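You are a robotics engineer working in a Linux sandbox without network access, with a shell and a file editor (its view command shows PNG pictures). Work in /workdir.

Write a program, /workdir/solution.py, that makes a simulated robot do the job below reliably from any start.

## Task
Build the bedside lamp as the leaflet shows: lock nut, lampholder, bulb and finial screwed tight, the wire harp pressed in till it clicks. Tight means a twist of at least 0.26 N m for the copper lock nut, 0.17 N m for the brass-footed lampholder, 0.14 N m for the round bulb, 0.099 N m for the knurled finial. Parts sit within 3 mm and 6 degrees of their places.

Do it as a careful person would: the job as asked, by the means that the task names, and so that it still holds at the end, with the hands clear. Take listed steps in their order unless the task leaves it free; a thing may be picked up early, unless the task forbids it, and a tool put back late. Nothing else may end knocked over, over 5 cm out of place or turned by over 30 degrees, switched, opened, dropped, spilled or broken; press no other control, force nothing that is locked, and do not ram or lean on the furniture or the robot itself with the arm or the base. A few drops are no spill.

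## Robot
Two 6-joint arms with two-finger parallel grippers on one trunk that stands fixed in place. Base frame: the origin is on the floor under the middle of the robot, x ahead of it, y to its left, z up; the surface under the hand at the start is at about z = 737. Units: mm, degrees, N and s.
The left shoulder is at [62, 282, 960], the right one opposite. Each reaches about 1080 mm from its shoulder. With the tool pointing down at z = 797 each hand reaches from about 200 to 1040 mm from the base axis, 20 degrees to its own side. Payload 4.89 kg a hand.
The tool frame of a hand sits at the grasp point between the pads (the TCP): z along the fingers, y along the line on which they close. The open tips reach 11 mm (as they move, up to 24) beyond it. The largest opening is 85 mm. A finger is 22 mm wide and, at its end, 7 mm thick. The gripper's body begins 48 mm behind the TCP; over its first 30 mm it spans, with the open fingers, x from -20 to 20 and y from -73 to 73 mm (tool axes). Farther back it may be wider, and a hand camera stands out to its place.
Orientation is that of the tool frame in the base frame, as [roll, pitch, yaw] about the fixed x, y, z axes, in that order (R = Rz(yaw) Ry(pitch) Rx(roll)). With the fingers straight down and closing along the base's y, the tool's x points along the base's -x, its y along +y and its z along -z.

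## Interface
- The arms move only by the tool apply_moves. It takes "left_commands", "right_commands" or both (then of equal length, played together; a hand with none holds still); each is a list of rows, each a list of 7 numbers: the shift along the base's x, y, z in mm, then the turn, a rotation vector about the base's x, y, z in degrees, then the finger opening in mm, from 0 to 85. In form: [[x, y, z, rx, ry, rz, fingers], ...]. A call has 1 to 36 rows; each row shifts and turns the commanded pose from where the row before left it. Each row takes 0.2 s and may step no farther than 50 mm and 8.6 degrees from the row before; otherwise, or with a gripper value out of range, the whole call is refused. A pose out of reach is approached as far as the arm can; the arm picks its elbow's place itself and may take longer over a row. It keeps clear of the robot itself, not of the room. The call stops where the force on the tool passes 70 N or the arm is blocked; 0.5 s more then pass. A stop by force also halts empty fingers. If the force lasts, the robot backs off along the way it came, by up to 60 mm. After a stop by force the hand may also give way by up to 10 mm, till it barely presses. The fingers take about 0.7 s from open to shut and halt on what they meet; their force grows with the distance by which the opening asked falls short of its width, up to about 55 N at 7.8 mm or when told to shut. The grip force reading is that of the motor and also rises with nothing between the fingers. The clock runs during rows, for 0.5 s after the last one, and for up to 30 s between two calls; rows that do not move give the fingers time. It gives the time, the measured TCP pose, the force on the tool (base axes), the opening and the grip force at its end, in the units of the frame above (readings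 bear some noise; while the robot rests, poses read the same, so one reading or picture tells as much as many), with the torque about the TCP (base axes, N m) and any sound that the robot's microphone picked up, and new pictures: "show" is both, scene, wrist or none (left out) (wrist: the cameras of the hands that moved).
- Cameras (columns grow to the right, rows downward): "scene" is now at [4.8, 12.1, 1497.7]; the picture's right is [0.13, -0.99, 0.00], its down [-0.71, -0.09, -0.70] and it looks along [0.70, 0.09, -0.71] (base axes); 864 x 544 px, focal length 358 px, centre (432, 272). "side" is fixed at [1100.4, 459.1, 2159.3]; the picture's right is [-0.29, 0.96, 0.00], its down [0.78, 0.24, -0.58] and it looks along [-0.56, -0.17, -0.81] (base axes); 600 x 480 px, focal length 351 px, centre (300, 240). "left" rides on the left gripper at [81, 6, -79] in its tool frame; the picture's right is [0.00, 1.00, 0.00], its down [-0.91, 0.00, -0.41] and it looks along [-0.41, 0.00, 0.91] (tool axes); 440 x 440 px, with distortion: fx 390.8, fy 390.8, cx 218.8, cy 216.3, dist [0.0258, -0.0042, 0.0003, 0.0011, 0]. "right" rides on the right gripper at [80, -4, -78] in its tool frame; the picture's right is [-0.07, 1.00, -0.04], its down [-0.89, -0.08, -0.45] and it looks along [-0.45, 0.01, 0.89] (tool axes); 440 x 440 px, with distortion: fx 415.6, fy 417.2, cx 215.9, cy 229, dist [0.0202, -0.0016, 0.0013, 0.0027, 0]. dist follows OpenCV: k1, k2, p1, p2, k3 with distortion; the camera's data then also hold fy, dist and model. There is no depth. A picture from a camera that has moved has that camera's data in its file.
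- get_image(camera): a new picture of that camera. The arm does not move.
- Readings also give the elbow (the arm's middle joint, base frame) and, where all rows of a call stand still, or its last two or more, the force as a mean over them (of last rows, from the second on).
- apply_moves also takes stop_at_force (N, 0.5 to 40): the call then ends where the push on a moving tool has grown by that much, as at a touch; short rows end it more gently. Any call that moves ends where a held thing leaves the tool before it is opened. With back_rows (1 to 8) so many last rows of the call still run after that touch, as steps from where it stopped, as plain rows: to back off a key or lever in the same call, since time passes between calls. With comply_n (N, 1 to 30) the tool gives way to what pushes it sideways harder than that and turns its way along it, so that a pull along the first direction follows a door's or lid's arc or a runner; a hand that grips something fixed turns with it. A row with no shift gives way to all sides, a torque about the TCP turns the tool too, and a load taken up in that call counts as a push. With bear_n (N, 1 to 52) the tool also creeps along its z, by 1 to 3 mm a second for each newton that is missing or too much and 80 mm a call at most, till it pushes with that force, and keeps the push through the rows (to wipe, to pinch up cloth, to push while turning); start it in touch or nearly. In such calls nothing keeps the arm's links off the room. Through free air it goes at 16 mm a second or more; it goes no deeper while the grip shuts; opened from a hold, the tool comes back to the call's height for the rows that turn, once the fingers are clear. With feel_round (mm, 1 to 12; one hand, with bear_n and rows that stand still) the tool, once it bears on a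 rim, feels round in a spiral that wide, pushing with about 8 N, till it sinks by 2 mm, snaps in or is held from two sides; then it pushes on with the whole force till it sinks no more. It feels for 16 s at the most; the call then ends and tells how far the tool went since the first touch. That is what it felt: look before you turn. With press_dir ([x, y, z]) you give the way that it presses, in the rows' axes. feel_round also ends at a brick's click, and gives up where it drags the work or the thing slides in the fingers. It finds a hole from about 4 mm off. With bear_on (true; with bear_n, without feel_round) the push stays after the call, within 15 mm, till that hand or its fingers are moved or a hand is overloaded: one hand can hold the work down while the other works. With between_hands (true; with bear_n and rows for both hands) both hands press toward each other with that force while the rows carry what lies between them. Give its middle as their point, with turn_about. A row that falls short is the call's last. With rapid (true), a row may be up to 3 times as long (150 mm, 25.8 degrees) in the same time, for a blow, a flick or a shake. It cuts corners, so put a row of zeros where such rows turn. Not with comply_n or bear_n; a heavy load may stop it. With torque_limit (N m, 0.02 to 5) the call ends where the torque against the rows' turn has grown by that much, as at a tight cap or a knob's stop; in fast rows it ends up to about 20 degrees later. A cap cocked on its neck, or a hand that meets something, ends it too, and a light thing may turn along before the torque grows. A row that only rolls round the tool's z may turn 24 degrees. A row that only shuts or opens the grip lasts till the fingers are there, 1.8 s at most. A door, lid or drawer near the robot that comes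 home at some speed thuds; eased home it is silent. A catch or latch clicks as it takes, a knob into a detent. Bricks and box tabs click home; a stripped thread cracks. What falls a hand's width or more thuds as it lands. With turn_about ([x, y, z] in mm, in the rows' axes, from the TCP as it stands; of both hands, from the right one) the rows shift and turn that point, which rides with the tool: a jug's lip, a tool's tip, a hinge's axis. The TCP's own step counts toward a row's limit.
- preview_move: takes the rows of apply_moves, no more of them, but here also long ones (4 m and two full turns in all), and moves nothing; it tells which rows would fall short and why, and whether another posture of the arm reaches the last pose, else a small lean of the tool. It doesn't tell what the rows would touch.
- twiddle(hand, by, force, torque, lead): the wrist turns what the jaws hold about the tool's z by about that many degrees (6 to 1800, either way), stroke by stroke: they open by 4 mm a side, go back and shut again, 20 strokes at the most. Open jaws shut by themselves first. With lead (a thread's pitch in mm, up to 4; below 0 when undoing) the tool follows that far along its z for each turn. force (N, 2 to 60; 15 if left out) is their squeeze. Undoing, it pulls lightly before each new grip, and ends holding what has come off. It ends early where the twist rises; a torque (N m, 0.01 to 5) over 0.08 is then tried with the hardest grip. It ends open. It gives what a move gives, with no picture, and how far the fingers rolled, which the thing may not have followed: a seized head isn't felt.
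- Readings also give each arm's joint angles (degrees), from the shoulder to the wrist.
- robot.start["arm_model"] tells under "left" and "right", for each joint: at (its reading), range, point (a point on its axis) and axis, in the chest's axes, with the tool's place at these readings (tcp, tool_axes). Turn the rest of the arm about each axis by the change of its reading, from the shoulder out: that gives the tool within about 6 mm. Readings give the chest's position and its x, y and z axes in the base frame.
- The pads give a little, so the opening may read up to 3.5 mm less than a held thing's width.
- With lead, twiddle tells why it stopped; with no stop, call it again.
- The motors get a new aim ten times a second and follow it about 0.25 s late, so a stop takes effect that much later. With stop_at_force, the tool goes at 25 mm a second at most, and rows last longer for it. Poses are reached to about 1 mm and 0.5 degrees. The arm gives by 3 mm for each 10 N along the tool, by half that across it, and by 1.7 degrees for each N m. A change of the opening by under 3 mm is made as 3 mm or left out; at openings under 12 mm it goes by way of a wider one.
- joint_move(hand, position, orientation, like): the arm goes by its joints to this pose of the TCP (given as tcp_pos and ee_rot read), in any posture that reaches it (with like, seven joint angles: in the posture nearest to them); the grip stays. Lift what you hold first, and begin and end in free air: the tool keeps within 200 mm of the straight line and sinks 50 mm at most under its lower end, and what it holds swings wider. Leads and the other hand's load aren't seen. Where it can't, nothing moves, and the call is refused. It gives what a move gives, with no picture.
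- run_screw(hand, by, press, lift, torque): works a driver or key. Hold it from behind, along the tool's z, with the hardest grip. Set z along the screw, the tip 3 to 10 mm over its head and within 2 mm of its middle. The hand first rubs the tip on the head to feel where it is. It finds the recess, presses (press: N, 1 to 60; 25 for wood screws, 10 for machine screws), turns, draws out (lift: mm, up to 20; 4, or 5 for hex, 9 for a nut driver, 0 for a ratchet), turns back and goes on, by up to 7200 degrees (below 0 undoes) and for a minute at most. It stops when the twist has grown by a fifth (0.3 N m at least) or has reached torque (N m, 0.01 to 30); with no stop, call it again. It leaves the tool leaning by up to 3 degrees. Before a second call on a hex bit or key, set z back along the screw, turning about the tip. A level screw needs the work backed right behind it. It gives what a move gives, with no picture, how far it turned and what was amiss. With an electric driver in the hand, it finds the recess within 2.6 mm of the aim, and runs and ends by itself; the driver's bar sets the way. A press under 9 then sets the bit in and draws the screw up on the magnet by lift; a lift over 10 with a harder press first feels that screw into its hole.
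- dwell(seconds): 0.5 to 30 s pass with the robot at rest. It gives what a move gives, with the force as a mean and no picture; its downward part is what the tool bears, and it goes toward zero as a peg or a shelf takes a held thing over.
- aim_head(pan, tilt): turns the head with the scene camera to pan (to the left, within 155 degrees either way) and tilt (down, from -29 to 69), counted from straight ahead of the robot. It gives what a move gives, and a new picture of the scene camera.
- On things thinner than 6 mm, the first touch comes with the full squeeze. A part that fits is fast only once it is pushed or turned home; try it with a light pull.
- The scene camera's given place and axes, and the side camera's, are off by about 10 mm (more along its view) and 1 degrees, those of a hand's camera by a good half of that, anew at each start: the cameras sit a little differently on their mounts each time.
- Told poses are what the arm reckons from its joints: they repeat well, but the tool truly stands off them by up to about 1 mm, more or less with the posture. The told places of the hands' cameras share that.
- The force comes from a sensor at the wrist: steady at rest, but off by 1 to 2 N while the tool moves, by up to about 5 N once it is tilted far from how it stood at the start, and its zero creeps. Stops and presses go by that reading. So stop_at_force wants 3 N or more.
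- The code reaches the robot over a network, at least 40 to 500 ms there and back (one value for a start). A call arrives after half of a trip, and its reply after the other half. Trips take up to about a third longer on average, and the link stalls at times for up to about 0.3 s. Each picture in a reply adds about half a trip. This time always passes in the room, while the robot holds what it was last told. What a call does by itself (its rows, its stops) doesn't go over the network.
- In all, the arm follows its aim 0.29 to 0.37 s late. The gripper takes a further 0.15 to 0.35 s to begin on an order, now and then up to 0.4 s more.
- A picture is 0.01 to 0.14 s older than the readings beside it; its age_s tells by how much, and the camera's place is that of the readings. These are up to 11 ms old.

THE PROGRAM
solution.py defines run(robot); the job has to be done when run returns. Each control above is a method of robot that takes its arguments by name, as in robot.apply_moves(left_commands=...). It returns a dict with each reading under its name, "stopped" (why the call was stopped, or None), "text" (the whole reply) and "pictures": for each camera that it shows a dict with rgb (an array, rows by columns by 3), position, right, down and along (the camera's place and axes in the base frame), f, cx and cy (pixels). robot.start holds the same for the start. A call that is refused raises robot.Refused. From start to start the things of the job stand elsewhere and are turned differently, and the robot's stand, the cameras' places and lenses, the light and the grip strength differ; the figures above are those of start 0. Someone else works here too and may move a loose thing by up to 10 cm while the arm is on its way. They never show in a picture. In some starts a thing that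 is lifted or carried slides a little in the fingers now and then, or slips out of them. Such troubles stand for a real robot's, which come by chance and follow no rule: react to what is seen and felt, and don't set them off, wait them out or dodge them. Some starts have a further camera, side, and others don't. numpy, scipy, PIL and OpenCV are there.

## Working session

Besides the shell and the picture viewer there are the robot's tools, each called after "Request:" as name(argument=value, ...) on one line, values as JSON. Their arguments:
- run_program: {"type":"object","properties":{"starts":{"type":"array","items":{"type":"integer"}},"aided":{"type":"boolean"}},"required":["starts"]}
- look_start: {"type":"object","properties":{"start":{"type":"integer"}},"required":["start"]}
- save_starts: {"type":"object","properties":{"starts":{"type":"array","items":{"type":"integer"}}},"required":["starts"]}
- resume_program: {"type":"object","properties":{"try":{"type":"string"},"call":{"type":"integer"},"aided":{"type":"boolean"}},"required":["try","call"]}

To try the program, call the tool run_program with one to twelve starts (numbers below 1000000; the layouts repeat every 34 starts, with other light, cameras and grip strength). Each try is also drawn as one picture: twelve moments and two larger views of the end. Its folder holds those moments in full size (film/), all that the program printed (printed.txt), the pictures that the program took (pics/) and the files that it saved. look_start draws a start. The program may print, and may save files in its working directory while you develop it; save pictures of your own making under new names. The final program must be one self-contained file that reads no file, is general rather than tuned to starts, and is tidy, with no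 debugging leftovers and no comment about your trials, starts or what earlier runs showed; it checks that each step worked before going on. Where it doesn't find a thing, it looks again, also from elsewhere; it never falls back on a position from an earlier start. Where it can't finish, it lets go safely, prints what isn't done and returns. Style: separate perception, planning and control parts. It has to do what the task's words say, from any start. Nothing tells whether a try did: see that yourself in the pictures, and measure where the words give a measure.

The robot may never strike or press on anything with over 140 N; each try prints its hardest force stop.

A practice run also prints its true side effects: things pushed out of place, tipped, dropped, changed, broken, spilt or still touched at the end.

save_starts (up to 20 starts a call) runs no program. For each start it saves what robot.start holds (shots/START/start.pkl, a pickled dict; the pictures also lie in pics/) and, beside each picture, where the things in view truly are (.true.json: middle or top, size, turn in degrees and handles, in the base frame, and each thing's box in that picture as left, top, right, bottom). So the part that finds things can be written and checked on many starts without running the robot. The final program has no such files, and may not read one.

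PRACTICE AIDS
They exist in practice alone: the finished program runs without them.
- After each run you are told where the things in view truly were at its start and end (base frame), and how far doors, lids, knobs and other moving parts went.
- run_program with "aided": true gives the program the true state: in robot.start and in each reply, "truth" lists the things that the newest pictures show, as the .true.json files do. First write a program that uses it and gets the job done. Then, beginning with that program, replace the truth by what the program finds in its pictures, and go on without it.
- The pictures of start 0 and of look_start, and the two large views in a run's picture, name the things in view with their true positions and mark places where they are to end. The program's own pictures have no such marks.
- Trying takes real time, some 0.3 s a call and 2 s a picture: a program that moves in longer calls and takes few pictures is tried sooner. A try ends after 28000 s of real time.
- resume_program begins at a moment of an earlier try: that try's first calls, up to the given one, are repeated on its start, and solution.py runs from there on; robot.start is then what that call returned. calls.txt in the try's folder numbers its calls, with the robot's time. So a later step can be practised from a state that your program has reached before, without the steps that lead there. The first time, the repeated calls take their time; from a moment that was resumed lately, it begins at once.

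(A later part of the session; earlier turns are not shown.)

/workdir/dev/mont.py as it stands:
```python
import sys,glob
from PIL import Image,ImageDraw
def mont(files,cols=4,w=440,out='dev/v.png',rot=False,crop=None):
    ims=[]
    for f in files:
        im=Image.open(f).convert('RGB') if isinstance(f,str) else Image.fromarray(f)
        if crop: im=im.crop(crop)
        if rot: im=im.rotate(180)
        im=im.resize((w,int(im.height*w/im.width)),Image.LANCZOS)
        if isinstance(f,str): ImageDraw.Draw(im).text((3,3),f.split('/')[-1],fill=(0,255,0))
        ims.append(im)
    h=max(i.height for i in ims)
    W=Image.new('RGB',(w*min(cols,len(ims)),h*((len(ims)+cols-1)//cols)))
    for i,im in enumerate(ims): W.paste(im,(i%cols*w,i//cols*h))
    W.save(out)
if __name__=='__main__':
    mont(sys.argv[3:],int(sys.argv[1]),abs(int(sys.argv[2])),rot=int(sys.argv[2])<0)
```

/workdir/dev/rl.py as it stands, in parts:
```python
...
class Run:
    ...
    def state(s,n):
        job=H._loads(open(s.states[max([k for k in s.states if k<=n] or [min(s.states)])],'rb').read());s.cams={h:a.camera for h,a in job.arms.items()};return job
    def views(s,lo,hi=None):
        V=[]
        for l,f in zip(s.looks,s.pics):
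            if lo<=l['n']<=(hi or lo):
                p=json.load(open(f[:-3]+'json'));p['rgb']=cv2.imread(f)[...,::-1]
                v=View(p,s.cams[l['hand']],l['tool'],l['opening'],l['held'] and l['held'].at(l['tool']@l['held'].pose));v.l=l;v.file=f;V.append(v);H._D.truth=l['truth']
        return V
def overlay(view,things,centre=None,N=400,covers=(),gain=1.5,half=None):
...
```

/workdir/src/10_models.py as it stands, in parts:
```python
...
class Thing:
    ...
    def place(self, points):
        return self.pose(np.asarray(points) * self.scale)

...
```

```bash
cd /workdir && cat src/50_job.py
```

```text
# ======================================================================================
# The job
# ======================================================================================

ATTEMPTS = 9  # at each step
BUMPS = 1  # how often an arm may run into something before the job is given up
SEARCH_ORDER = ('shade', 'harp', 'cup', 'barrel', 'ball', 'cone', 'nut', 'ring', 'bulb', 'lampholder', 'saddle',
                'sleeve', 'finial')  # the most telling first, so that they are not taken for others


class Job:
    def __init__(self, robot):
        readings = dict(robot.start)
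        self.arms = {hand: Arm(robot, readings, hand) for hand in SIDES}
        self.scene = Scene()
        self.steps = list(STEPS)  # those still to do
        self.mounted = None  # the part of the present step, once it is on the lamp
        self.threaded = False  # whether its thread has been felt to hold it
        self.at_lamp = False  # whether the lamp has been worked on since it was last checked
        self.last_seen = None  # where a part was when it went missing
        self.harp_home = None
        self.bumps = 0

    # ---- Moving about

    def travel(self, arm, goal, opening=None):
        """Takes the arm to a pose, after the other has made way unless it holds something."""
        other = self.arms[other_hand(arm.hand)]
        if not other.grasp and length(other.pose.p - parking(other.hand).p) > 10:
            self.drive(other, parking(other.hand))
        self.drive(arm, goal, opening)

    def drive(self, arm, goal, opening=None):
        other = self.arms[other_hand(arm.hand)]
        legs = plan_route(Terrain(self.scene), arm.hand, arm.aim, goal, opening or arm.opening,
                          arm.grasp and arm.grasp.held, posture(other.hand, other.pose, slack=180).spheres)
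        if not legs:
            raise Snag(f'the {arm.hand} hand has no free way')
        if opening and abs(opening - arm.fingers) > 2:
            if len(legs) > 1 and legs[0].plumb:
                arm.follow([legs.pop(0)])
            arm.set_fingers(opening)
        arm.follow(legs, 0.75 if arm.grasp else 1)
        if arm.grasp and not arm.holds(arm.grasp.width):
            raise Snag(f'the {arm.grasp.held.kind.name} has slipped')

    def rise(self, arm):
        """Lifts the hand straight up to where it can look at what is under it."""
        rise = max((up for up in range(15, HOVER + 1, 10) if posture(arm.hand, arm.pose.shifted(Z * up), 3)), default=10)
        arm.follow([Leg(arm.aim, arm.aim.shifted(Z * rise))], 0.5)

    def look_from(self, hand, poses):
        views = []
        for pose in poses:
            self.travel(self.arms[hand], pose, WIDE_OPEN)
            views.append(self.arms[hand].look())
        return views

    def look_at(self, target, distance, tilts=(-15, 10, 35), count=2):
        return self.look_from(*plan_looks(self.scene, target, distance, tilts, count))

    def sweep(self):
        """Pictures of the whole kit."""
        top = max((thing.points[:, 2].max() for thing in self.scene.things(self.scene.leaflet)), default=0)
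        height = max(self.scene.table + 310, top + 40)
        return [view for hand in ('right', 'left') for view in self.look_from(hand, survey_poses(hand, height))]

    # ---- Finding things

    def survey(self):
        """Calibrates the cameras and finds the table, the fixtures, the lamp's foot and the parts."""
        scene = self.scene = Scene()
        views = self.sweep()
        by_camera = {arm.camera: [view for view in views if view.camera is arm.camera] for arm in self.arms.values()}
        spots = np.vstack([calibrate(*pair) for pair in by_camera.items()])
        for pair in by_camera.items():
            balance(*pair)
        scene.leaflet = find_leaflet(spots, scene.table)
        search = Search(views, scene.things())
        score, scene.lamp = search.find(KINDS['foot'], scene, (0,), Freedom((15, 15, 10), scale=0.04))
        if score < LIKELY:
            raise Snag("the lamp's foot is not to be seen")
        scene.table, scene.scale = scene.lamp.pose.p[2], scene.lamp.scale
        search.claim(scene.lamp)
        score, scene.block = search.find(KINDS['block'], scene, (0,))
        if score < LIKELY:
            raise Snag("the harp's block is not to be seen")
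        search.claim(scene.block)
        doubtful = [scene.loose.index(thing) for thing in self.collect(search, fallen=False)]
        scene.refine(by_camera)
        scene.surroundings = Terrain.around(scene.bench)
        self.confirm([scene.loose[i] for i in doubtful])
        self.restock()

    def missing(self):
        """The kinds of the parts that are still needed and whose place is not known."""
        known = [*self.scene.loose, self.mounted, *(arm.load for arm in self.arms.values())]
        lacking = Counter(step.kind for step in self.steps) - Counter(thing.kind for thing in known if thing)
        return sorted(lacking.elements(), key=lambda kind: SEARCH_ORDER.index(kind.name))

    def collect(self, search, fallen):
        """Adds the missing parts that the search finds to the scene, the sure ones first; returns the others."""
        scene, doubtful = self.scene, []
        for least in (SURE, LIKELY):
            for kind in self.missing():
                score, thing = harp_in(scene.block, search.sight) if kind.name == 'harp' else (0, None)
                if score < LIKELY:
                    score, thing = search.find(kind, scene, kind.rests + kind.fallen * fallen)
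                if score > least:
                    scene.swap(None, thing)
                    if score > SURE:
                        search.claim(thing)
                    if score <= SURE or (kind.rolls and thing.lying):
                        doubtful.append(thing)
        return doubtful

    def confirm(self, doubtful):
        """Looks closely at doubtful finds, and keeps what bears the look."""
        scene = self.scene
        for thing in doubtful:
            search = Search(self.look_at(thing.middle, 170, count=3), scene.things(*doubtful))
            scene.swap(thing, None)
            score, found = search.find(thing.kind, scene, thing.kind.rests + thing.kind.fallen, hints=[thing])
            borne_out = score > CONFIRMED and length(found.middle - thing.middle) < 25
            if borne_out or score > SURE + 0.1:
                scene.swap(None, found)
            if not borne_out:
                scene.mistaken.append(thing)

    def restock(self):
        """Finds the missing parts: round where one was last seen, then all over the table, then from closer by."""
        scene = self.scene
        rounds = [self.sweep] + [partial(self.look_at, spot, 240) for spot in search_spots(scene)]
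        if self.last_seen is not None:
            rounds.insert(0, partial(self.look_at, np.r_[self.last_seen[:2], scene.table], 330, count=3))
        for take_views in rounds:
            if self.missing():
                search = Search(take_views(), scene.things())
                for _ in range(3):
                    doubtful = self.collect(search, fallen=True)
                    self.confirm(doubtful)
                    if not doubtful:
                        break
        self.last_seen, scene.mistaken = None, []
        if self.missing():
            raise Snag(f'the {self.missing()[0].name} is not to be seen')

    def recount(self):
        """Forgets the parts that are no longer seen where they were."""
        scene, views = self.scene, self.sweep()
        for thing in scene.loose:
            scene.swap(thing, sight_resting(Sight(views, scene.things(thing)), thing))

    def check_lamp(self, step):
        """Finds the lamp again, and the present step's part if that is on it."""
        scene = self.scene
        views = self.look_at(scene.lamp.place(Z * (step.landing + step.kind.shape.height)), 240, (30, 10), 3)
        backing, lamp = locate_lamp(Sight(views, scene.things(scene.lamp)), scene.lamp)
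        if backing < BACKED / 2:
            backing, lamp = Search(self.sweep(), scene.things(scene.lamp)).find(scene.lamp.kind, scene, (0,))
        if backing < BACKED / 2:
            raise Snag('the lamp does not stand where it can be seen')
        scene.lamp = lamp
        self.mounted, self.at_lamp = find_on_lamp(Sight(views, [lamp]), scene, step, self.threaded), False

    def inspect(self, step, arm, home=False):
        """Lifts the hand off the part on the lamp and makes sure that this sits where it should."""
        scene = self.scene
        self.rise(arm)
        self.mounted = find_on_lamp(Sight([arm.look()], [scene.lamp]), scene, step, self.threaded)
        if not sits_right(scene, step, self.mounted, home):
            self.check_lamp(step)
        if not sits_right(scene, step, self.mounted, home):
            raise Snag(f'the {step.kind.name} does not sit in its place')

    # ---- Handling parts

    def take(self, grasp):
        """Hovers over a part, aims afresh by what it sees there, and grips it; returns the arm."""
        scene, arm, thing = self.scene, self.arms[grasp.hand], grasp.thing
        self.travel(arm, grasp.tool.shifted(Z * HOVER), grasp.opening)
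        seen = sight_resting(Sight([arm.look()], scene.things(thing)), thing)
        if thing is scene.lamp:
            self.at_lamp, scene.lamp = True, seen or thing
        else:
            scene.swap(thing, seen)
        self.last_seen = thing.middle
        grasp = seen and length(seen.handle - thing.handle) < 6 and regrasp(grasp, seen, scene.table)
        if not grasp or Leg(arm.pose, grasp.tool).steps(1e9, 12) > 1:
            raise Snag(f'the {thing.kind.name} is not where it was')
        scene.fumbled.append(grasp.tool)
        arm.close_on(grasp)
        scene.fumbled.pop()
        scene.swap(seen, None)
        if thing.kind.name == 'harp' and not self.harp_home and not seen.lying:
            self.harp_home = seen.pose
        return arm

    def sight_load(self, arm, views):
        backing, held = locate_held(views, arm.grasp.held)
        if backing > BACKED:
            arm.grasp = replace(arm.grasp, held=held)

    def leave(self, arm, expected):
        """Lets go of the part and looks whether it rests as expected."""
        scene = self.scene
        arm.let_go()
        self.last_seen = expected.middle
        self.rise(arm)
        scene.swap(None, sight_resting(Sight([arm.look()], scene.things()), expected))

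    def set_down(self, arm, goal):
        """Sets the part on the table, allowing for how it has moved in the fingers where the hand has room for that."""
        planned = arm.grasp.tool_for(goal)
        self.travel(arm, planned.shifted(Z * 30))
        self.sight_load(arm, [arm.look()])
        tool = arm.grasp.tool_for(goal)
        cramped = Terrain(self.scene).cost(arm.hand, tool.shifted(Z * 3), arm.grasp.width + FINGER_ROOM) == np.inf
        arm.settle((planned if cramped else tool).shifted(Z * 25))
        arm.feel(arm.aim.shifted(-Z * 29), slowly=9)
        self.leave(arm, comes_to_rest(arm.load, self.scene.table))

    def shift(self, move):
        """Moves a part to another spot, or turns it where it lies by closing the fingers on it."""
        arm = self.take(move.grasp)
        if move.goal:
            self.rise(arm)
            self.set_down(arm, move.goal)
        else:
            self.leave(arm, arm.load)

    def put_back(self, arm):
        """Frees a hand: what the lamp holds fast stays there, the harp goes into its block, the rest on a free spot."""
        scene, load = self.scene, arm.load
        arm.rest()
        if load.kind.name == 'foot' or arm.empty or (self.at_lamp and arm.feel(arm.aim.shifted(Z * 12), slowly=12)):
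            self.last_seen = load.middle
            arm.let_go()
        elif load.kind.name == 'harp' and self.harp_home:
            mouth = self.harp_home.shifted(Z * (BLOCK.height - HARP_IN_BLOCK[2]) * scene.scale)
            self.travel(arm, arm.grasp.tool_for(mouth).shifted(Z * 12))
            self.sight_load(arm, [arm.look()])
            enter(arm, mouth, 6)
            lower(arm, self.harp_home.p[2])
            self.leave(arm, arm.load)
        else:
            terrain = Terrain(scene)
            rest = comes_to_rest(arm.grasp.thing, scene.table)
            options = plan_set_down(terrain, free_spots(scene, terrain, arm.hand, load.reach), arm.grasp, rest.pose.R)
            self.set_down(arm, options[0][1] if options else arm.grasp.tool @ arm.grasp.held.pose)

    def make_room(self, thing):
        """Frees a part that no hand can get at: holds the harp aside, or moves a neighbour well away."""
        scene = self.scene
        near = neighbours(scene, thing)
        for other in near:
            moves = other.kind.name == 'harp' and plan_harp_aside(scene, other, thing)
            if moves:
                helper = self.take(moves[0].grasp)
                self.rise(helper)
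                self.travel(helper, helper.grasp.tool_for(moves[0].goal))
                self.shift(moves[1])
                return self.put_back(helper)
        for other in near:
            move = other.kind.name != 'harp' and plan_shifting(
                scene, plan_grasps(scene, other), lambda after, moved: moved not in neighbours(after, thing))
            if move:
                return self.shift(move)
        self.last_seen = thing.middle
        scene.swap(thing, None)
        raise Snag(f'no hand can get at the {thing.kind.name}')

    def clear_away(self, parts):
        """Moves one of the parts to a free spot, or makes room for that."""
        move = next(filter(None, (plan_shifting(self.scene, plan_grasps(self.scene, part)) for part in parts)), None)
        if move:
            self.shift(move)
        else:
            self.make_room(parts[0])

    # ---- Building

    def bring_lamp_near(self, clear_way):
        """Draws the lamp to where a hand can work on it from above; moves parts out of its way only if asked to."""
        scene = self.scene
        for _ in range(12):
            if reach_of(scene.lamp.pose.p)[0] < WORKING_REACH:
                break
            self.restock()
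            site, in_way = plan_site(scene)
            if site is None or (in_way and not clear_way):
                break
            scene.site = site
            if in_way:
                self.clear_away(in_way)
            else:
                self.slide_lamp(site)
        scene.site = None

    def slide_lamp(self, site):
        scene = self.scene
        grasp = plan_sliding(scene, site)
        if not grasp:
            raise Snag('no hand can move the lamp')
        arm = self.take(grasp)
        height = arm.pose.p[2]
        arm.shift(Z * 9)
        blocked = arm.feel(arm.aim.shifted(level(site - scene.lamp.pose.p)), force=3 * TOUCH)
        arm.shift(Z * (height - arm.aim.p[2]))
        scene.lamp = scene.lamp.at(Pose(np.r_[arm.load.handle[:2], scene.lamp.pose.p[2]], scene.lamp.pose.R))
        arm.let_go()
        self.rise(arm)
        if blocked:
            raise Snag('the lamp met something on its way')
        self.at_lamp = False

    def fetch(self, step):
        """Gets the step's part into a hand so that it can go on the lamp; returns the arm."""
        scene = self.scene
        for _ in range(8):
            self.restock()
            parts = [thing for thing in scene.loose if thing.kind is step.kind]
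            moves = [move for move in (plan_part(scene, step, part) for part in parts) if move]
            move = min(moves, key=lambda option: (option.goal is not None, option.grasp.cost), default=None)
            if move and not move.goal and not move.grasp.nudges:
                arm = self.take(move.grasp)
                self.rise(arm)
                return arm
            if move:
                self.shift(move)
            elif reach_of(scene.lamp.pose.p)[0] > WORKING_REACH and plan_grasps(scene, parts[0]):
                self.bring_lamp_near(clear_way=True)
            else:
                self.make_room(parts[0])
        raise Snag(f'the {step.kind.name} cannot be brought into a good grip')

    def sight_lamp(self, arm, views):
        """Updates the lamp's place and the part's place in the hand from the same pictures."""
        scene = self.scene
        self.sight_load(arm, views[-2:] if len(views) < 3 else views[-1:])
        backing, lamp = locate_lamp(Sight(views), scene.lamp)
        if backing < BACKED:
            raise Snag('the lamp is not where it was')
        scene.lamp = lamp

    def line_up(self, step, arm):
        """Holds the part over the lamp and measures both; returns the heading for the part, and the views."""
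        scene = self.scene
        for _ in range(2):
            before, views = arm.grasp.held.pose, []
            cost, yaw = plan_seating(scene, Terrain(scene), step, arm.grasp)
            if cost == np.inf:
                break
            for pose in plan_sightings(scene, arm.grasp, scene.on_lamp(step.kind, step.entry, yaw)):
                self.travel(arm, pose)
                views.append(arm.look())
            self.at_lamp = True
            self.sight_lamp(arm, views)
            change = before.inverse @ arm.grasp.held.pose
            if length(change.p) < 6 and length(turn_vector(change.R)) < 5:
                return yaw, views
        raise Snag(f'the {step.kind.name} lies badly in the hand')

    def put_on(self, step, arm):
        """Brings the held part over the lamp, lines it up by sight, sets it on and lets go."""
        scene, kind = self.scene, step.kind
        yaw, views = self.line_up(step, arm)
        self.travel(arm, arm.grasp.tool_for(scene.on_lamp(kind, scene.lamp.shape.height + 25, yaw).pose))
        if scene.lamp.shape.height > step.entry + 10:
            if arm.feel(arm.grasp.tool_for(scene.on_lamp(kind, step.entry + 9, yaw).pose), slowly=0):
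                raise Snag(f'the {kind.name} met the lamp too early')
            self.sight_lamp(arm, views + [arm.look()])
        mouth = scene.on_lamp(kind, step.entry, yaw).pose
        if kind.perches:
            start_thread(arm, mouth, step.thread)
            self.threaded = True
        else:
            enter(arm, mouth, 5)
            height = scene.on_lamp(kind, step.landing).pose.p[2]
            if kind.name != 'harp':
                lower(arm, height)
            elif not press_till_click(arm, height):
                raise Snag('the harp did not click')
        arm.let_go()
        self.inspect(step, arm)

    def screw_home(self, step):
        """Centres a hand on the part that rests on its thread and screws it tight."""
        scene, thread = self.scene, step.thread
        grasp = plan_screwing(scene, self.mounted)
        arm = self.arms[grasp.hand]
        self.at_lamp = True
        self.travel(arm, grasp.tool.turned(turn(-Z * 110), grasp.tool.p).shifted(Z * 35), grasp.opening + 20)
        views = [arm.look()]
        for _ in range(2):
            arm.roll(-120, 23)
            arm.rest()
            views.append(arm.look())
        part = centre_on_lamp(Sight(views), scene, self.mounted)
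        grasp = plan_screwing(scene, part)
        arm.set_fingers(grasp.opening)
        arm.settle(Pose(grasp.tool.p + Z * 35, tool_axes(tool_yaw(arm.pose))))
        if arm.feel(Pose(grasp.tool.p, arm.pose.R)):
            raise Snag(f'the hand met something above the {step.kind.name}')
        arm.settle(Pose(grasp.tool.p, tool_axes(tool_yaw(arm.pose))))
        self.threaded = False
        twist = screw_down(arm, grasp, thread, thread.travel / thread.pitch * 360 - START_TURN * step.kind.perches)
        self.threaded = True
        arm.set_fingers(grasp.opening)
        self.inspect(step, arm, home=True)
        print(f'The {step.kind.name} is tight at {twist:.2f} N m.')

    def build(self, step):
        """Carries out one step of the leaflet, from wherever an earlier attempt left it."""
        scene = self.scene
        if self.mounted and not sits_right(scene, step, self.mounted):
            scene.swap(None, self.mounted)
            self.mounted = None
        if not self.mounted:
            if not scene.lamp.kind.period:
                self.bring_lamp_near(clear_way=step.kind.name == 'saddle')
            for _ in range(4):
                self.restock()
                parts = shut_in(scene, step)
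                if not parts:
                    break
                self.clear_away(parts)
            self.put_on(step, self.fetch(step))
        if step.thread:
            self.screw_home(step)
        scene.lamp = scene.lamp_with(step.kind, step.seat, self.mounted.pose.R)
        self.steps, self.mounted, self.threaded, self.at_lamp = self.steps[1:], None, False, False

    def free_hands(self):
        for arm in sorted(self.arms.values(), key=lambda one: bool(one.grasp and one.load.kind.name == 'harp')):
            if arm.grasp:
                self.put_back(arm)
            elif arm.fingers < arm.opening - 1:
                arm.set_fingers(arm.opening + FINGER_ROOM)

    def persist(self, action):
        """Tries an action till it works, putting things in order between the attempts; tells whether it did."""
        for attempt in range(ATTEMPTS):
            try:
                self.free_hands()
                if attempt % 3 == 2:
                    self.recount()
                if self.at_lamp:
                    self.check_lamp(self.steps[0])
                action()
                return True
            except Snag as snag:
                print(f'Snag: {snag}.')
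                self.bumps += isinstance(snag, Bump)
                if self.bumps > BUMPS:
                    break
        return False

    def withdraw(self):
        """Lets go of everything and takes the hands clear."""
        for action in (self.free_hands, *(partial(self.drive, arm, parking(hand)) for hand, arm in self.arms.items())):
            try:
                action()
            except Snag as snag:
                print(f'Snag while clearing the hands: {snag}.')

    def run(self):
        going = self.persist(self.survey)
        while going and self.steps:
            going = self.persist(partial(self.build, self.steps[0]))
        self.withdraw()
        print('Not done: ' + ', '.join(step.kind.name for step in self.steps) + '.' if self.steps else 'The lamp is built.')


def run(robot):
    Job(robot).run()
```

```bash
cd /workdir && grep -n "^def \|^class \|    def " src/20_perception.py && sed -n '/^def sight_resting/,$p' src/20_perception.py
```

```text
14:class Camera:
17:    def __init__(self):
22:class View:
27:    def __init__(self, picture, camera, tool, opening, load=None):
41:    def pose(self):
45:    def colour(self):
48:    def from_tool(self):
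54:    def _slopes(self):
65:    def tones(self):
74:    def glitter(self):
80:    def _beside_fingers(self, opening):
87:    def project(self, points):
97:    def rays(self, pixels):
103:    def on_level(self, pixels, height):
109:    def shows(self, pixels):
114:    def frames(self, thing):
121:def sample(image, pixels):
127:class Cover:
130:    def __init__(self, thing, view):
140:    def _cells(self, pixels):
143:    def hides(self, pixels, depth, own=False):
147:def in_sight(thing, view, points, covers):
156:def facing_edges(thing, view):
164:def facing_skin(thing, view):
172:class Outline:
175:    def __init__(self, thing, view, covers=()):
181:    def follow(self, thing):
188:    def anchors(self, thing):
193:    def slopes(self, offsets):
200:    def support(self):
205:    def weakest_support(self):
210:    def gaps(self, reach):
222:    def pull(self):
229:def extent(outlines):
234:class Freedom:
243:class Sight:
246:    def __init__(self, views, others=()):
249:    def of(self, thing):
262:    def fit(self, thing, freedom, reaches=(4, 2.5, 1.5)):
286:    def evidence(self, thing):
299:    def hue(self, thing):
304:    def outlines(self, thing):
308:    def backing(self, thing, expected=0):
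313:    def glitter(self, thing):
323:    def track(self, thing, freedom, good=0.4, tries=10):
341:    def score(self, thing):
347:def robust_step(slopes, gaps, weights, tolerance, moved):
356:def calibrate(camera, views):
375:    def crossing(error):
396:def hues(colour):
401:def balance(camera, views):
410:def agreement(seen, paints):
421:def resting_axes(kind, tilts):
430:def evenly(weights, count):
435:class Scanner:
441:    def __init__(self, view):
456:    def blank(self, thing):
464:    def tiles(self, kind):
472:    def guesses(self, kind, scene, tilts):
484:    def match(self, thing):
509:def resting_freedom(thing):
516:def best_roll(sight, thing, table):
521:    def merit(guess):
524:    def rolled(yaw, tilt):
534:class Search:
537:    def __init__(self, views, known):
543:    def claim(self, thing):
548:    def find(self, kind, scene, tilts, freedom=None, hints=()):
553:        def free(thing):
569:def gather(guesses, within):
586:def harp_in(block, sight):
595:def find_leaflet(spots, table):
617:def adjust(camera, views, things, known):
646:def overlap(a, b):
655:class Scene:
658:    def __init__(self):
668:    def things(self, *without):
672:    def bench(self):
676:    def may_hold_parts(self, point, margin=0):
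686:    def swap(self, old, new):
689:    def refine(self, by_camera):
695:        def anew(thing):
702:    def on_lamp(self, kind, height, yaw=0.0):
707:    def lamp_with(self, kind, height, axes):
716:def sight_resting(sight, thing):
723:def comes_to_rest(thing, table):
731:def find_on_lamp(sight, scene, step, felt):
744:def sits_right(scene, step, part, home=False):
750:def centre_on_lamp(sight, scene, part):
758:def lamp_freedom(lamp):
762:def locate_lamp(sight, lamp):
772:def locate_held(views, held):
def sight_resting(sight, thing):
    """The thing as it is seen to rest at about the place expected, or None if it isn't there."""
    freedom = resting_freedom(thing)
    backing, seen = sight.track(thing, replace(freedom, shift=(6, 6, 0.5), turn=np.minimum(freedom.turn, (1.5, 1.5, 10))))
    return seen if backing > BACKED else None


def comes_to_rest(thing, table):
    """How a part that is let go on the table ends: one that leans a little rocks upright on its lowest point."""
    if thing.tilt > 35:
        return thing
    pose = thing.pose.turned(swing(thing.pose.axis, Z), thing.points[thing.points[:, 2].argmin()])
    return thing.at(Pose(np.r_[pose.p[:2], table], pose.R))


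def find_on_lamp(sight, scene, step, felt):
    """The step's part at the height on the lamp that the views bear out best; None if it is neither felt nor seen."""
    kind = step.kind
    heights = np.arange(step.seat, step.entry + 2, 2.0)
    yaws = {'harp': (0,), 'shade': (30, 90), 'saddle': range(0, 180, 5)}.get(kind.name, (0,))
    guesses = [scene.on_lamp(kind, height, yaw) for height in heights for yaw in yaws]
    part = max(guesses, key=lambda guess: sight.backing(guess) * (0.3 + sight.hue(guess)))
    sway = 3 if kind.name in ('harp', 'shade') else 0.5
    turns = (sway, sway, 8 if kind.period else 0)
    part = sight.fit(part, Freedom((0.7, 0.7, 2), turns, pivot=part.place(Z * part.shape.height)))
    return part if sight.backing(part) > (BACKED / 2 if felt else WELL_BACKED) else None


def sits_right(scene, step, part, home=False):
    """Whether the part is down where it should be once it is set on, or screwed home."""
    place = scene.on_lamp(step.kind, step.seat if home else step.landing)
    return part is not None and part.tilt < 7 and part.pose.p[2] < place.pose.p[2] + 3


def centre_on_lamp(sight, scene, part):
    """The part on the lamp, placed by fitting both together; the lamp's place is updated too."""
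    both = scene.lamp_with(part.kind, (part.pose.p[2] - scene.lamp.pose.p[2]) / scene.scale, part.pose.R)
    scene.lamp = scene.lamp.at(locate_lamp(sight, both)[1].pose)
    part = part.at(Pose(np.r_[scene.lamp.pose.p[:2], part.pose.p[2]]))
    return sight.fit(part, Freedom((0.5, 0.5, 1)))


def lamp_freedom(lamp):
    return Freedom((4, 4, 0.7), (0, 0, 8 if lamp.kind.period else 0), pivot=lamp.pose.p)


def locate_lamp(sight, lamp):
    """The lamp fitted to the views, however its saddle has turned, with its backing."""
    backing, lamp = sight.track(lamp, lamp_freedom(lamp), good=0.3, tries=6)
    if lamp.kind.period:
        turned = max((lamp.at(lamp.pose @ Pose(R=turn(Z * yaw))) for yaw in range(-90, 90, 6)), key=sight.backing)
        turned = sight.fit(turned, lamp_freedom(lamp))
        return max((backing, lamp), (sight.backing(turned), turned), key=first)
    return backing, lamp


def locate_held(views, held):
    """The pose in the hand of what it holds, with its backing.

    One camera tells little of the distance, so that stays near what was expected unless the thing
    has visibly slid.
    """
    sight = Sight(view.from_tool() for view in views)
    ray = unit((held.handle - sight.views[0].pose.p) * [1, 0, 1])
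    axes = np.c_[np.cross(Y, ray), Y, ray]
    sway = 5 if held.kind.rolls or held.kind.period else 0.7
    backing, found = sight.track(held, Freedom((3, 1.2, 2), (sway, 7, sway), 0.005, axes, held.handle))
    slid = (found.handle - held.handle) @ axes
    if abs(slid[0]) < 1.2 and abs(slid[2]) < 3:
        found = found.at(found.pose.shifted(-0.7 * slid[2] * ray))
    return backing, found
```

```bash
cd /workdir && ls runs/023_start46 | head -30; ls runs/023_start46/film; grep -n "saddle" runs/023_start46/log.txt | cut -c1-200 | tail -30; grep -n "locate_lamp" runs/023_start46/log.txt | cut -c1-200 | tail -20
```

```text
calls.txt
film
film.png
log.txt
looks.pk
pics
printed.txt
solution.py
state0051_cup.pk
state0083_barrel.pk
state0103_ring.pk
state0144_ball.pk
state0176_ring.pk
state0195_cone.pk
state0215_sleeve.pk
state0234_saddle.pk
state0254_nut.pk
state0355_lampholder.pk
state0462_bulb.pk
state0557_harp.pk
state0585_shade.pk
state0608_finial.pk
state0726_end.pk
00_0s.png
01_51s.png
02_153s.png
03_200s.png
04_286s.png
05_402s.png
06_567s.png
07_780s.png
08_1073s.png
09_1260s.png
10_1477s.png
11_1693s.png
53:38 118 < find saddle 0.40 saddle mid[787.2 -61.2 746.7] tilt0.0 dir31 ERR[1.2 1.8 1.7] Ttilt0 Tyaw-149.0 (3.2s)
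86: saddle mid[786.9 -61.8 745.4] tilt0.0 dir31 ERR[0.9 1.2 0.4] Ttilt0 Tyaw-149.0
380:234 623 > build =========== saddle
381:234 623 < plan_part right saddle tool [786.9 -61.8 764] ax[0 0 -57.3] yaw-164.3 lean0 cost30 held[0 0 26.1] goal None (3.8s)
382:234 623 > take right saddle tool [786.9 -61.8 764] ax[0 0 -57.3] yaw-164.3 lean0 cost30 held[0 0 26.1]
387:238 638 < track saddle backing 0.59 hue 0.72 moved[-0.6 -0.5 0.3] turned[0 0 -0] (0.0s)
388:238 638 < sight_resting saddle mid[786.3 -62.3 745.7] tilt0.0 dir31 ERR[0.3 0.7 0.7] Ttilt0 Tyaw-149.0 (0.0s)
398:246 654 < track saddle backing 0.50 hue 0.46 moved[0.8 -0.1 -0.5] turned[0.9 -0.1 -0.3] (0.1s)
399:246 654 < sight_load saddle mid[687.9 92.8 948.3] tilt1.0 dir30 ERR[-0.1 0.8 0.3] Ttilt0 Tyaw-150.0 (0.1s)
413:254 671 < find_on_lamp 0.53 over seat 0.7 saddle mid[699.1 52.1 897.9] tilt0.1 dir30 ERR[-0.9 0.1 0.9] Ttilt0 Tyaw-150.0 (1.4s)
111:62 203 < locate_lamp 0.78 moved[0.1 -0.2 -0.5] foot mid[883.9 134.8 827.3] tilt0.0 dir0 ERR[-0.1 0.8 0.3] Ttilt0 Tyaw104.0 (0.1s)
158:94 282 < locate_lamp 0.72 moved[-0 0.3 -0.5] foot mid[883.8 135.1 826.8] tilt0.0 dir-0 ERR[-0.2 0.1 -0.2] Ttilt0 Tyaw104.0 (0.1s)
195:115 338 < locate_lamp 0.77 moved[0.3 -0.2 0.5] foot mid[884.2 134.9 827.3] tilt0.0 dir0 ERR[0.2 -0.1 0.3] Ttilt0 Tyaw104.0 (0.1s)
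267:168 463 < locate_lamp 0.80 moved[0.3 -0.1 -0.3] foot mid[699.2 51.8 826.8] tilt0.0 dir0 ERR[0.2 -0.2 -0.2] Ttilt0 Tyaw104.0 (0.1s)
300:187 512 < locate_lamp 0.75 moved[0.3 0.1 -0.2] foot mid[699.5 52 826.6] tilt0.0 dir0 ERR[0.5 1 -0.4] Ttilt0 Tyaw104.0 (0.1s)
334:207 562 < locate_lamp 0.66 moved[-0 -0.3 -0.3] foot mid[699.5 51.7 826.2] tilt0.0 dir0 ERR[0.5 0.7 -0.8] Ttilt0 Tyaw104.0 (0.1s)
367:226 606 < locate_lamp 0.78 moved[-0.2 0.3 0.8] foot mid[699.3 52 827] tilt0.0 dir0 ERR[0.3 1 0] Ttilt0 Tyaw104.0 (0.1s)
401:246 654 < locate_lamp 0.72 moved[0.1 0.3 -0.3] foot mid[699.4 52.2 826.7] tilt0.0 dir0 ERR[0.4 1.2 -0.3] Ttilt0 Tyaw104.0 (0.2s)
434:265 696 < locate_lamp 0.63 moved[0.1 -0 0.5] foot mid[699.4 52.2 827.2] tilt0.0 dir30 ERR[0.4 0.2 0.2] Ttilt0 Tyaw104.0 (0.5s)
460:284 733 < locate_lamp 0.64 moved[0.2 -0.5 -0.8] foot mid[699.6 51.8 826.4] tilt0.0 dir30 ERR[0.6 -0.2 -0.6] Ttilt0 Tyaw104.0 (0.8s)
584:381 958 < locate_lamp 0.59 moved[0.7 0.1 0.1] foot mid[700.3 51.9 826.5] tilt0.0 dir24 ERR[0.3 0.9 -0.5] Ttilt0 Tyaw99.0 (0.6s)
617:408 1008 < locate_lamp 0.63 moved[-0.2 -0.6 0.1] foot mid[700.1 51.3 844.7] tilt0.0 dir23 ERR[0.1 0.3 17.7] Ttilt0 Tyaw98.0 (0.8s)
701:474 1152 < locate_lamp 0.60 moved[1 -0.3 -0.4] foot mid[701.1 51 842.7] tilt0.0 dir20 ERR[0.1 0 15.7] Ttilt0 Tyaw95.0 (0.5s)
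745:511 1225 < locate_lamp 0.64 moved[-0.7 0.5 0] foot mid[700.5 51.5 870.5] tilt0.0 dir20 ERR[0.5 0.5 43.5] Ttilt0 Tyaw95.0 (0.9s)
821:569 1340 < locate_lamp 0.61 moved[0.2 0.6 0.8] foot mid[700.7 52.2 867.9] tilt0.0 dir86 ERR[-0.3 1.2 40.9] Ttilt0 Tyaw95.0 (0.6s)
828:572 1351 < locate_lamp 0.50 moved[0.3 -0.2 -0.2] foot mid[700.9 52 867.7] tilt0.0 dir41 ERR[-0.1 1 40.7] Ttilt0 Tyaw95.0 (0.8s)
868:597 1406 < locate_lamp 0.46 moved[0 -0.3 -0.1] foot mid[701 51.6 878.7] tilt0.0 dir41 ERR[-0 0.6 51.7] Ttilt0 Tyaw95.0 (0.6s)
876:601 1416 < locate_lamp 0.46 moved[-0 0.1 0.5] foot mid[700.9 51.7 879.2] tilt0.0 dir41 ERR[-0.1 0.7 52.2] Ttilt0 Tyaw95.0 (0.9s)
931:633 1495 < locate_lamp 0.64 moved[-0.8 -0 -0.2] foot mid[700.1 51.7 879] tilt0.0 dir41 ERR[-0.9 0.7 52] Ttilt0 Tyaw95.0 (0.9s)
962:658 1543 < locate_lamp 0.56 moved[1 -0.2 -0.3] foot mid[701.1 51.5 890.7] tilt0.0 dir41 ERR[0.1 0.5 63.7] Ttilt0 Tyaw95.0 (1.4s)
```

```bash
cd /workdir && cat dev/rl.py; cat dev/hooks.py | head -150; cat dev/build.py
```

```text
"""load a hooked run: R=Run('017_start40'); R.views(lo,hi), R.state(n)"""
import sys,glob,os,json,time,re
sys.path.insert(0,'/workdir/dev')
from mont import mont
_src=''.join(open(f).read() for f in sorted(glob.glob('/workdir/src/*.py')))+open('/workdir/dev/hooks.py').read()
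open(f'/tmp/hk{os.getpid()}.py','w').write(_src);os.replace(f'/tmp/hk{os.getpid()}.py','/workdir/dev/hooked.py')
from hooked import *
import hooked as H
cv2.setNumThreads(1)
np.set_printoptions(suppress=True,precision=2,linewidth=170)
class Run:
    def __init__(s,name):
        s.dir=glob.glob(f'/workdir/runs/{name}')[0];s.name=s.dir.split('/')[-1];s.looks=H._loads(open(s.dir+'/looks.pk','rb').read())
        s.pics=sorted((f for f in glob.glob(s.dir+'/pics/*.png') if '/000_' not in f),key=lambda f:int(f.split('/')[-1].split('_')[0]))
        s.states={int(re.search(r'state(\d+)',f).group(1)):f for f in glob.glob(s.dir+'/state*.pk')}
        s.cams={h:Camera() for h in SIDES}
    def state(s,n):
        job=H._loads(open(s.states[max([k for k in s.states if k<=n] or [min(s.states)])],'rb').read());s.cams={h:a.camera for h,a in job.arms.items()};return job
    def views(s,lo,hi=None):
        V=[]
        for l,f in zip(s.looks,s.pics):
            if lo<=l['n']<=(hi or lo):
                p=json.load(open(f[:-3]+'json'));p['rgb']=cv2.imread(f)[...,::-1]
                v=View(p,s.cams[l['hand']],l['tool'],l['opening'],l['held'] and l['held'].at(l['tool']@l['held'].pose));v.l=l;v.file=f;V.append(v);H._D.truth=l['truth']
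        return V
def overlay(view,things,centre=None,N=400,covers=(),gain=1.5,half=None):
    th=things[0] if things else None;px,d=view.project((th.middle if centre is None else np.array(centre,float))[None]);half=(half or th.reach*1.15)*view.focal[0]/d[0];z=N/2/half
    M=np.array([[-z,0,N/2+z*px[0,0]],[0,-z,N/2+z*px[0,1]]])
    im=cv2.warpAffine(view.rgb,M,(N,N),flags=cv2.INTER_CUBIC);im=np.clip(255*(im/255.)**(1/gain),0,255).astype('u1')
    for t,c in zip(things,itertools.cycle([(255,0,255),(0,255,0),(0,128,255)])):
        for p in Outline(t,view,covers).pixels@M[:,:2].T+M[:,2]:
            u,v=int(round(p[0])),int(round(p[1]))
            if 0<u<N-1 and 0<v<N-1: im[v-1:v+1,u-1:u+1]=c
    return im
def truth(view,name): return [t for t in view.l['truth'] if H._NAMES.get(t['name'])==name]


# ======== development hooks (not part of the final program) ========
import pickle as _pk, traceback as _tb, time as _tm, io as _io, zlib as _zl, base64 as _b64
np.set_printoptions(suppress=True, precision=1, linewidth=200)
_NAMES={'round lamp foot':'foot','brass foot cup':'cup','maple barrel':'barrel','brass ring':'ring','glazed ball':'ball','walnut cone':'cone','black neck sleeve':'sleeve','harp saddle':'saddle','linen shade':'shade','copper lock nut':'nut','brass-footed lampholder':'lampholder','round bulb':'bulb','wire harp':'harp','knurled finial':'finial'}
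class _D: n=0; f=None; truth=[]; clock=0; depth=0; looks=[]; job=None
def _log(*a):
    if _D.f is None: _D.f=open('log.txt','w',buffering=1)
    import re
    print(_D.n,f'{_D.clock:.0f}',re.sub(r' *\]',']',re.sub(r'\[ ','[',re.sub(' +',' ',' '.join(map(str,a))))).replace('. ',' ').replace('.]',']'),file=_D.f)
def _fp(p): return f'{p.p} ax{np.round(p.axis*57.3,1)} yaw{bearing(p.R[:,0]):.1f}'
def _cmp(th):
    if th is None: return 'None'
    s=f'{th.kind.name} mid{th.middle} tilt{th.tilt:.1f} dir{bearing(th.pose.R[:,2 if th.lying else 0]):.0f}'
    c=[t for t in _D.truth if _NAMES.get(t['name'])==th.kind.name]
    if c:
        t=min(c,key=lambda t:length(np.array(t['centre'])-th.middle))
        s+=f" ERR{th.middle-t['centre']} Ttilt{t.get('tilt')} Tyaw{t.get('yaw')}"
    return s
class _Rob:
    def __init__(s,r): s._r=r; s.start=r.start; s.Refused=r.Refused
    def __getattr__(s,name):
        f=getattr(s._r,name)
        def call(**k):
            try: r=f(**k)
            except Exception as e:
                _log('REFUSED',name,e,k); raise
            _D.n+=1; _D.clock=r.get('clock',_D.clock)
            if name=='get_image': _D.truth=r.get('truth') or []
            else:
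                hs=[h for h in SIDES if h+'_commands' in k] or [k.get('hand','left')]
                for h in hs:
                    rows=np.array(k.get(h+'_commands',[[0]*7])); o={a:b for a,b in k.items() if 'commands' not in a}
                    x=[l for l in r['text'].splitlines() if any(w in l for w in('heard','reach','short','slid'))]
                    _log(f"    {h[0]}{len(rows):2d} d{rows[:,:6].sum(0)} g{rows[-1,6]} {' '.join(a[:4]+str(b) for a,b in o.items())} -> {np.array(r[h+'_tcp_pos'])} F{np.array(r[h+'_contact_force'])} Tz{r[h+'_wrist_torque'][2]:.2f} w{r[h+'_grip_width']} {r[h+'_gripper_force']}N",('STOP:'+r['stopped'][11:].replace('hand): the ','')[:45]) if r['stopped'] else '',*x)
            return r
        return call
_STATIC={id(v):('K',k) for k,v in KINDS.items()}
_STATIC.update({id(v):('S',i) for i,v in enumerate(STEPS)})
_STATIC.update({id(v.shape):('H',k) for k,v in KINDS.items()})
_STATIC.update({id(h):('O',(k,i)) for k,v in KINDS.items() for i,h in enumerate(v.holds)})
class _P(_pk.Pickler):
    def persistent_id(s,o):
        if isinstance(o,_Rob): return ('R',0)
        if isinstance(o,type) and globals().get(o.__name__) is o and o.__module__==Pose.__module__: return ('C',o.__name__)
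        return _STATIC.get(id(o))
class _U(_pk.Unpickler):
    robot=None
    def persistent_load(s,p):
        t,k=p
        return s.robot if t=='R' else globals()[k] if t=='C' else KINDS[k] if t=='K' else STEPS[k] if t=='S' else KINDS[k].shape if t=='H' else KINDS[k[0]].holds[k[1]]
Thing.__getstate__=lambda s:{k:v for k,v in s.__dict__.items() if k not in('points','footprint')}
def _dumps(o):
    b=_io.BytesIO(); _P(b).dump(o); return _zl.compress(b.getvalue(),1)
def _loads(b,robot=None):
    u=_U(_io.BytesIO(_zl.decompress(b))); u.robot=robot; return u.load()
def _wrap(owner,name,before=None,after=None):
    f=globals().get(name) if owner is None else getattr(owner,name,None)
    if f is None: return
    def g(*a,**k):
        if before:
            m=before(*a,**k)
            if m is not None: _log('>',name,m)
        t=_tm.process_time()
        try: r=f(*a,**k)
        except Snag as e:
            if not getattr(e,'logged',0): _log('!!SNAG in',name,e); e.logged=1
            raise
        if after: _log('<',name,after(r,*a,**k),f'({_tm.process_time()-t:.1f}s)')
        return r
    if owner is None: globals()[name]=g
    else: setattr(owner,name,g)
def _fg(g): return g and f'{g.hand} {g.thing.kind.name} tool {_fp(g.tool)} lean{g.lean:.0f} cost{g.cost:.0f} held{g.held.pose.p}'
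def _fm(m): return m and f'{_fg(m.grasp)} goal {m.goal and _fp(m.goal)}'
def _look(v,arm):
    _D.looks.append(dict(n=_D.n,hand=arm.hand,tool=arm.pose,opening=arm.opening,held=arm.grasp and arm.grasp.held.kind.name!='foot' and arm.grasp.held,truth=_D.truth)); return arm.hand
def _save(job,tag):
    open(f'state{_D.n:04d}_{tag}.pk','wb').write(_dumps(job)); open('looks.pk','wb').write(_dumps(_D.looks))
def _build(job,step):
    _save(job,step.kind.name)
    if _STOP and step.kind.name==_STOP: raise KeyboardInterrupt
    return f'=========== {step.kind.name}'
def _scene(r,job,*a): return f'table {job.scene.table:.1f} scale {job.scene.scale:.3f}\n'+'\n'.join('        '+_cmp(t) for t in job.scene.things())
def _install():
    _wrap(Arm,'look',None,_look)
    _wrap(Job,'build',_build)
    _wrap(Job,'survey',lambda j:'',_scene)
    _wrap(Job,'take',lambda j,g:_fg(g))
    for n in 'put_on screw_home check_lamp put_back make_room slide_lamp set_down sweep withdraw'.split(): _wrap(Job,n,lambda *a,**k:'')
    _wrap(Job,'confirm',lambda j,d:[t.kind.name for t in d] or None)
    _wrap(Job,'sight_load',None,lambda r,j,arm,v:_cmp(arm.load))
    _wrap(Search,'find',None,lambda r,s,k,*a,**kk:f'{k.name} {r[0]:.2f} {_cmp(r[1])}')
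    _wrap(Sight,'track',None,lambda r,s,t,*a,**k:f'{t.kind.name} backing {r[0]:.2f} hue {s.hue(r[1]):.2f} moved{r[1].handle-t.handle} turned{turn_vector(r[1].pose.R@t.pose.R.T)}')
    _wrap(None,'sight_resting',None,lambda r,*a:_cmp(r))
    _wrap(None,'locate_lamp',None,lambda r,s,l:f'{r[0]:.2f} moved{r[1].pose.p-l.pose.p} {_cmp(r[1])}')
    _wrap(None,'find_on_lamp',None,lambda r,s,sc,st,*a:r and f'{s.backing(r):.2f} over seat {r.pose.p[2]-sc.on_lamp(st.kind,st.seat).pose.p[2]:.1f} {_cmp(r)}')
    _wrap(None,'centre_on_lamp',None,lambda r,s,sc,p:f'moved{r.pose.p-p.pose.p} {_cmp(r)}')
    _wrap(None,'plan_part',None,lambda r,*a:_fm(r))
    _wrap(None,'plan_site',None,lambda r,*a:f'{r[0]} {[t.kind.name for t in r[1]]}')
    _wrap(None,'enter',lambda arm,m,d:_fp(m),lambda r,arm,m,d:f'at {arm.load.pose.p-m.p}')
    _wrap(None,'lower',None,lambda r,arm,h:f'over {arm.load.pose.p[2]-h:.1f}')
    for n in 'centre_by_touch press_till_click start_thread tighten screw_down'.split(): _wrap(None,n,lambda *a,**k:'',lambda r,*a,**k:r)
def run(robot):
    _install(); rob=_Rob(robot); t0=_tm.time()
    if _STATE:
        _D.n=_CALL; job=_loads(_b64.b64decode(_STATE),rob); fresh=Job(rob)
        for k,v in fresh.__dict__.items(): job.__dict__.setdefault(k,v)
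        for k,v in fresh.scene.__dict__.items(): job.scene.__dict__.setdefault(k,v)
        Job.survey=lambda j:None
        for h,arm in job.arms.items():
            for k,v in fresh.arms[h].__dict__.items(): arm.__dict__.setdefault(k,v)
    else: job=Job(rob)
    try: job.run()
    except KeyboardInterrupt: print('stopped before',_STOP)
    except Exception: _log(_tb.format_exc()); print(_tb.format_exc()[-600:])
    finally:
        _save(job,'end'); print(f'calls {_D.n} clock {_D.clock:.0f} cpu {_tm.process_time():.0f}')
"""usage: build.py [plain | dev [stop=NAME] [state=FILE]]"""
import sys,glob,base64,re,symtable,builtins
src=''.join(open(f).read() for f in sorted(glob.glob('/workdir/src/*.py')))
a=dict(x.split('=') for x in sys.argv[2:])
if sys.argv[1]=='dev':
    st=a.get('state');call=int(re.search(r'state(\d+)',st).group(1)) if st else 0
    src+=open('/workdir/dev/hooks.py').read()+f"\n_STOP={a.get('stop')!r}\n_CALL={call}\n_STATE={base64.b64encode(open(st,'rb').read()) if st else None!r}\n"
    if st: print('resume at call',call)
top=symtable.symtable(src,'solution.py','exec');defined={s.get_name() for s in top.get_symbols() if s.is_assigned() or s.is_imported() or s.is_namespace()};used=set()
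def walk(t):
    for s in t.get_symbols():
        if s.is_referenced() and (s.is_global() or t is top):
            used.add(s.get_name())
            if s.get_name() not in defined and not hasattr(builtins,s.get_name()): print('UNDEFINED',s.get_name(),'in',t.get_name())
        elif t is not top and t.get_type()=='function' and s.is_assigned() and not s.is_referenced() and s.get_name()!='_' and not any(s.get_name() in [q.get_name() for q in c.get_symbols()] for c in t.get_children()): print('unused local',s.get_name(),'in',t.get_name())
    for c in t.get_children(): walk(c)
walk(top)
if sys.argv[1]=='plain': print('unused:',defined-used-{'run'}); print('long lines:',[i+1 for i,l in enumerate(src.splitlines()) if len(l)>120])
open('/workdir/solution.py','w').write(src)
```

```bash
cd /workdir && cat > /tmp/a.py <<'E'
from rl import *
R=Run('023_start46');job=R.state(557);sc=job.scene
V=R.views(565,585)
ims=[]
for v in V:
    print(v.l['n'],[(t['name'],t['centre'],t.get('yaw'),t.get('tilt')) for t in v.l['truth'] if 'harp' in t['name'] and 'block' not in t['name']])
    ims.append(overlay(v,[],centre=sc.lamp.place(Z*185),half=80))
for v in R.views(597,608):
    print(v.l['n'],[(t['name'],t['centre'],t.get('yaw'),t.get('tilt')) for t in v.l['truth'] if 'harp' in t['name'] and 'block' not in t['name']])
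mont(ims)
E
cat dev/mont.py; dev/py /tmp/a.py
```

```text
import sys,glob
from PIL import Image,ImageDraw
def mont(files,cols=4,w=440,out='dev/v.png',rot=False,crop=None):
    ims=[]
    for f in files:
        im=Image.open(f).convert('RGB') if isinstance(f,str) else Image.fromarray(f)
        if crop: im=im.crop(crop)
        if rot: im=im.rotate(180)
        im=im.resize((w,int(im.height*w/im.width)),Image.LANCZOS)
        if isinstance(f,str): ImageDraw.Draw(im).text((3,3),f.split('/')[-1],fill=(0,255,0))
        ims.append(im)
    h=max(i.height for i in ims)
    W=Image.new('RGB',(w*min(cols,len(ims)),h*((len(ims)+cols-1)//cols)))
    for i,im in enumerate(ims): W.paste(im,(i%cols*w,i//cols*h))
    W.save(out)
if __name__=='__main__':
    mont(sys.argv[3:],int(sys.argv[1]),abs(int(sys.argv[2])),rot=int(sys.argv[2])<0)
567 [('harp saddle', [701.0, 51.0, 897.0], -160.0, 0), ('wire harp', [659.0, 24.0, 1083.0], -161.0, 0)]
569 [('harp saddle', [701.0, 51.0, 897.0], -160.0, 0), ('wire harp', [694.0, 100.0, 1082.0], -161.0, 0)]
572 [('harp saddle', [701.0, 51.0, 897.0], -160.0, 0), ('wire harp', [700.0, 51.0, 976.0], -95.0, 0)]
585 [('harp saddle', [701.0, 51.0, 897.0], -160.0, 0), ('wire harp', [701.0, 51.0, 956.0], -140.0, 0)]
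597 [('harp saddle', [701.0, 51.0, 897.0], -160.0, 0), ('wire harp', [701.0, 51.0, 956.0], -140.0, 0)]
601 [('harp saddle', [701.0, 51.0, 897.0], -160.0, 0), ('wire harp', [701.0, 51.0, 956.0], -140.0, 0)]
608 [('harp saddle', [701.0, 51.0, 897.0], -160.0, 0), ('wire harp', [701.0, 51.0, 956.0], -140.0, 0)]
```

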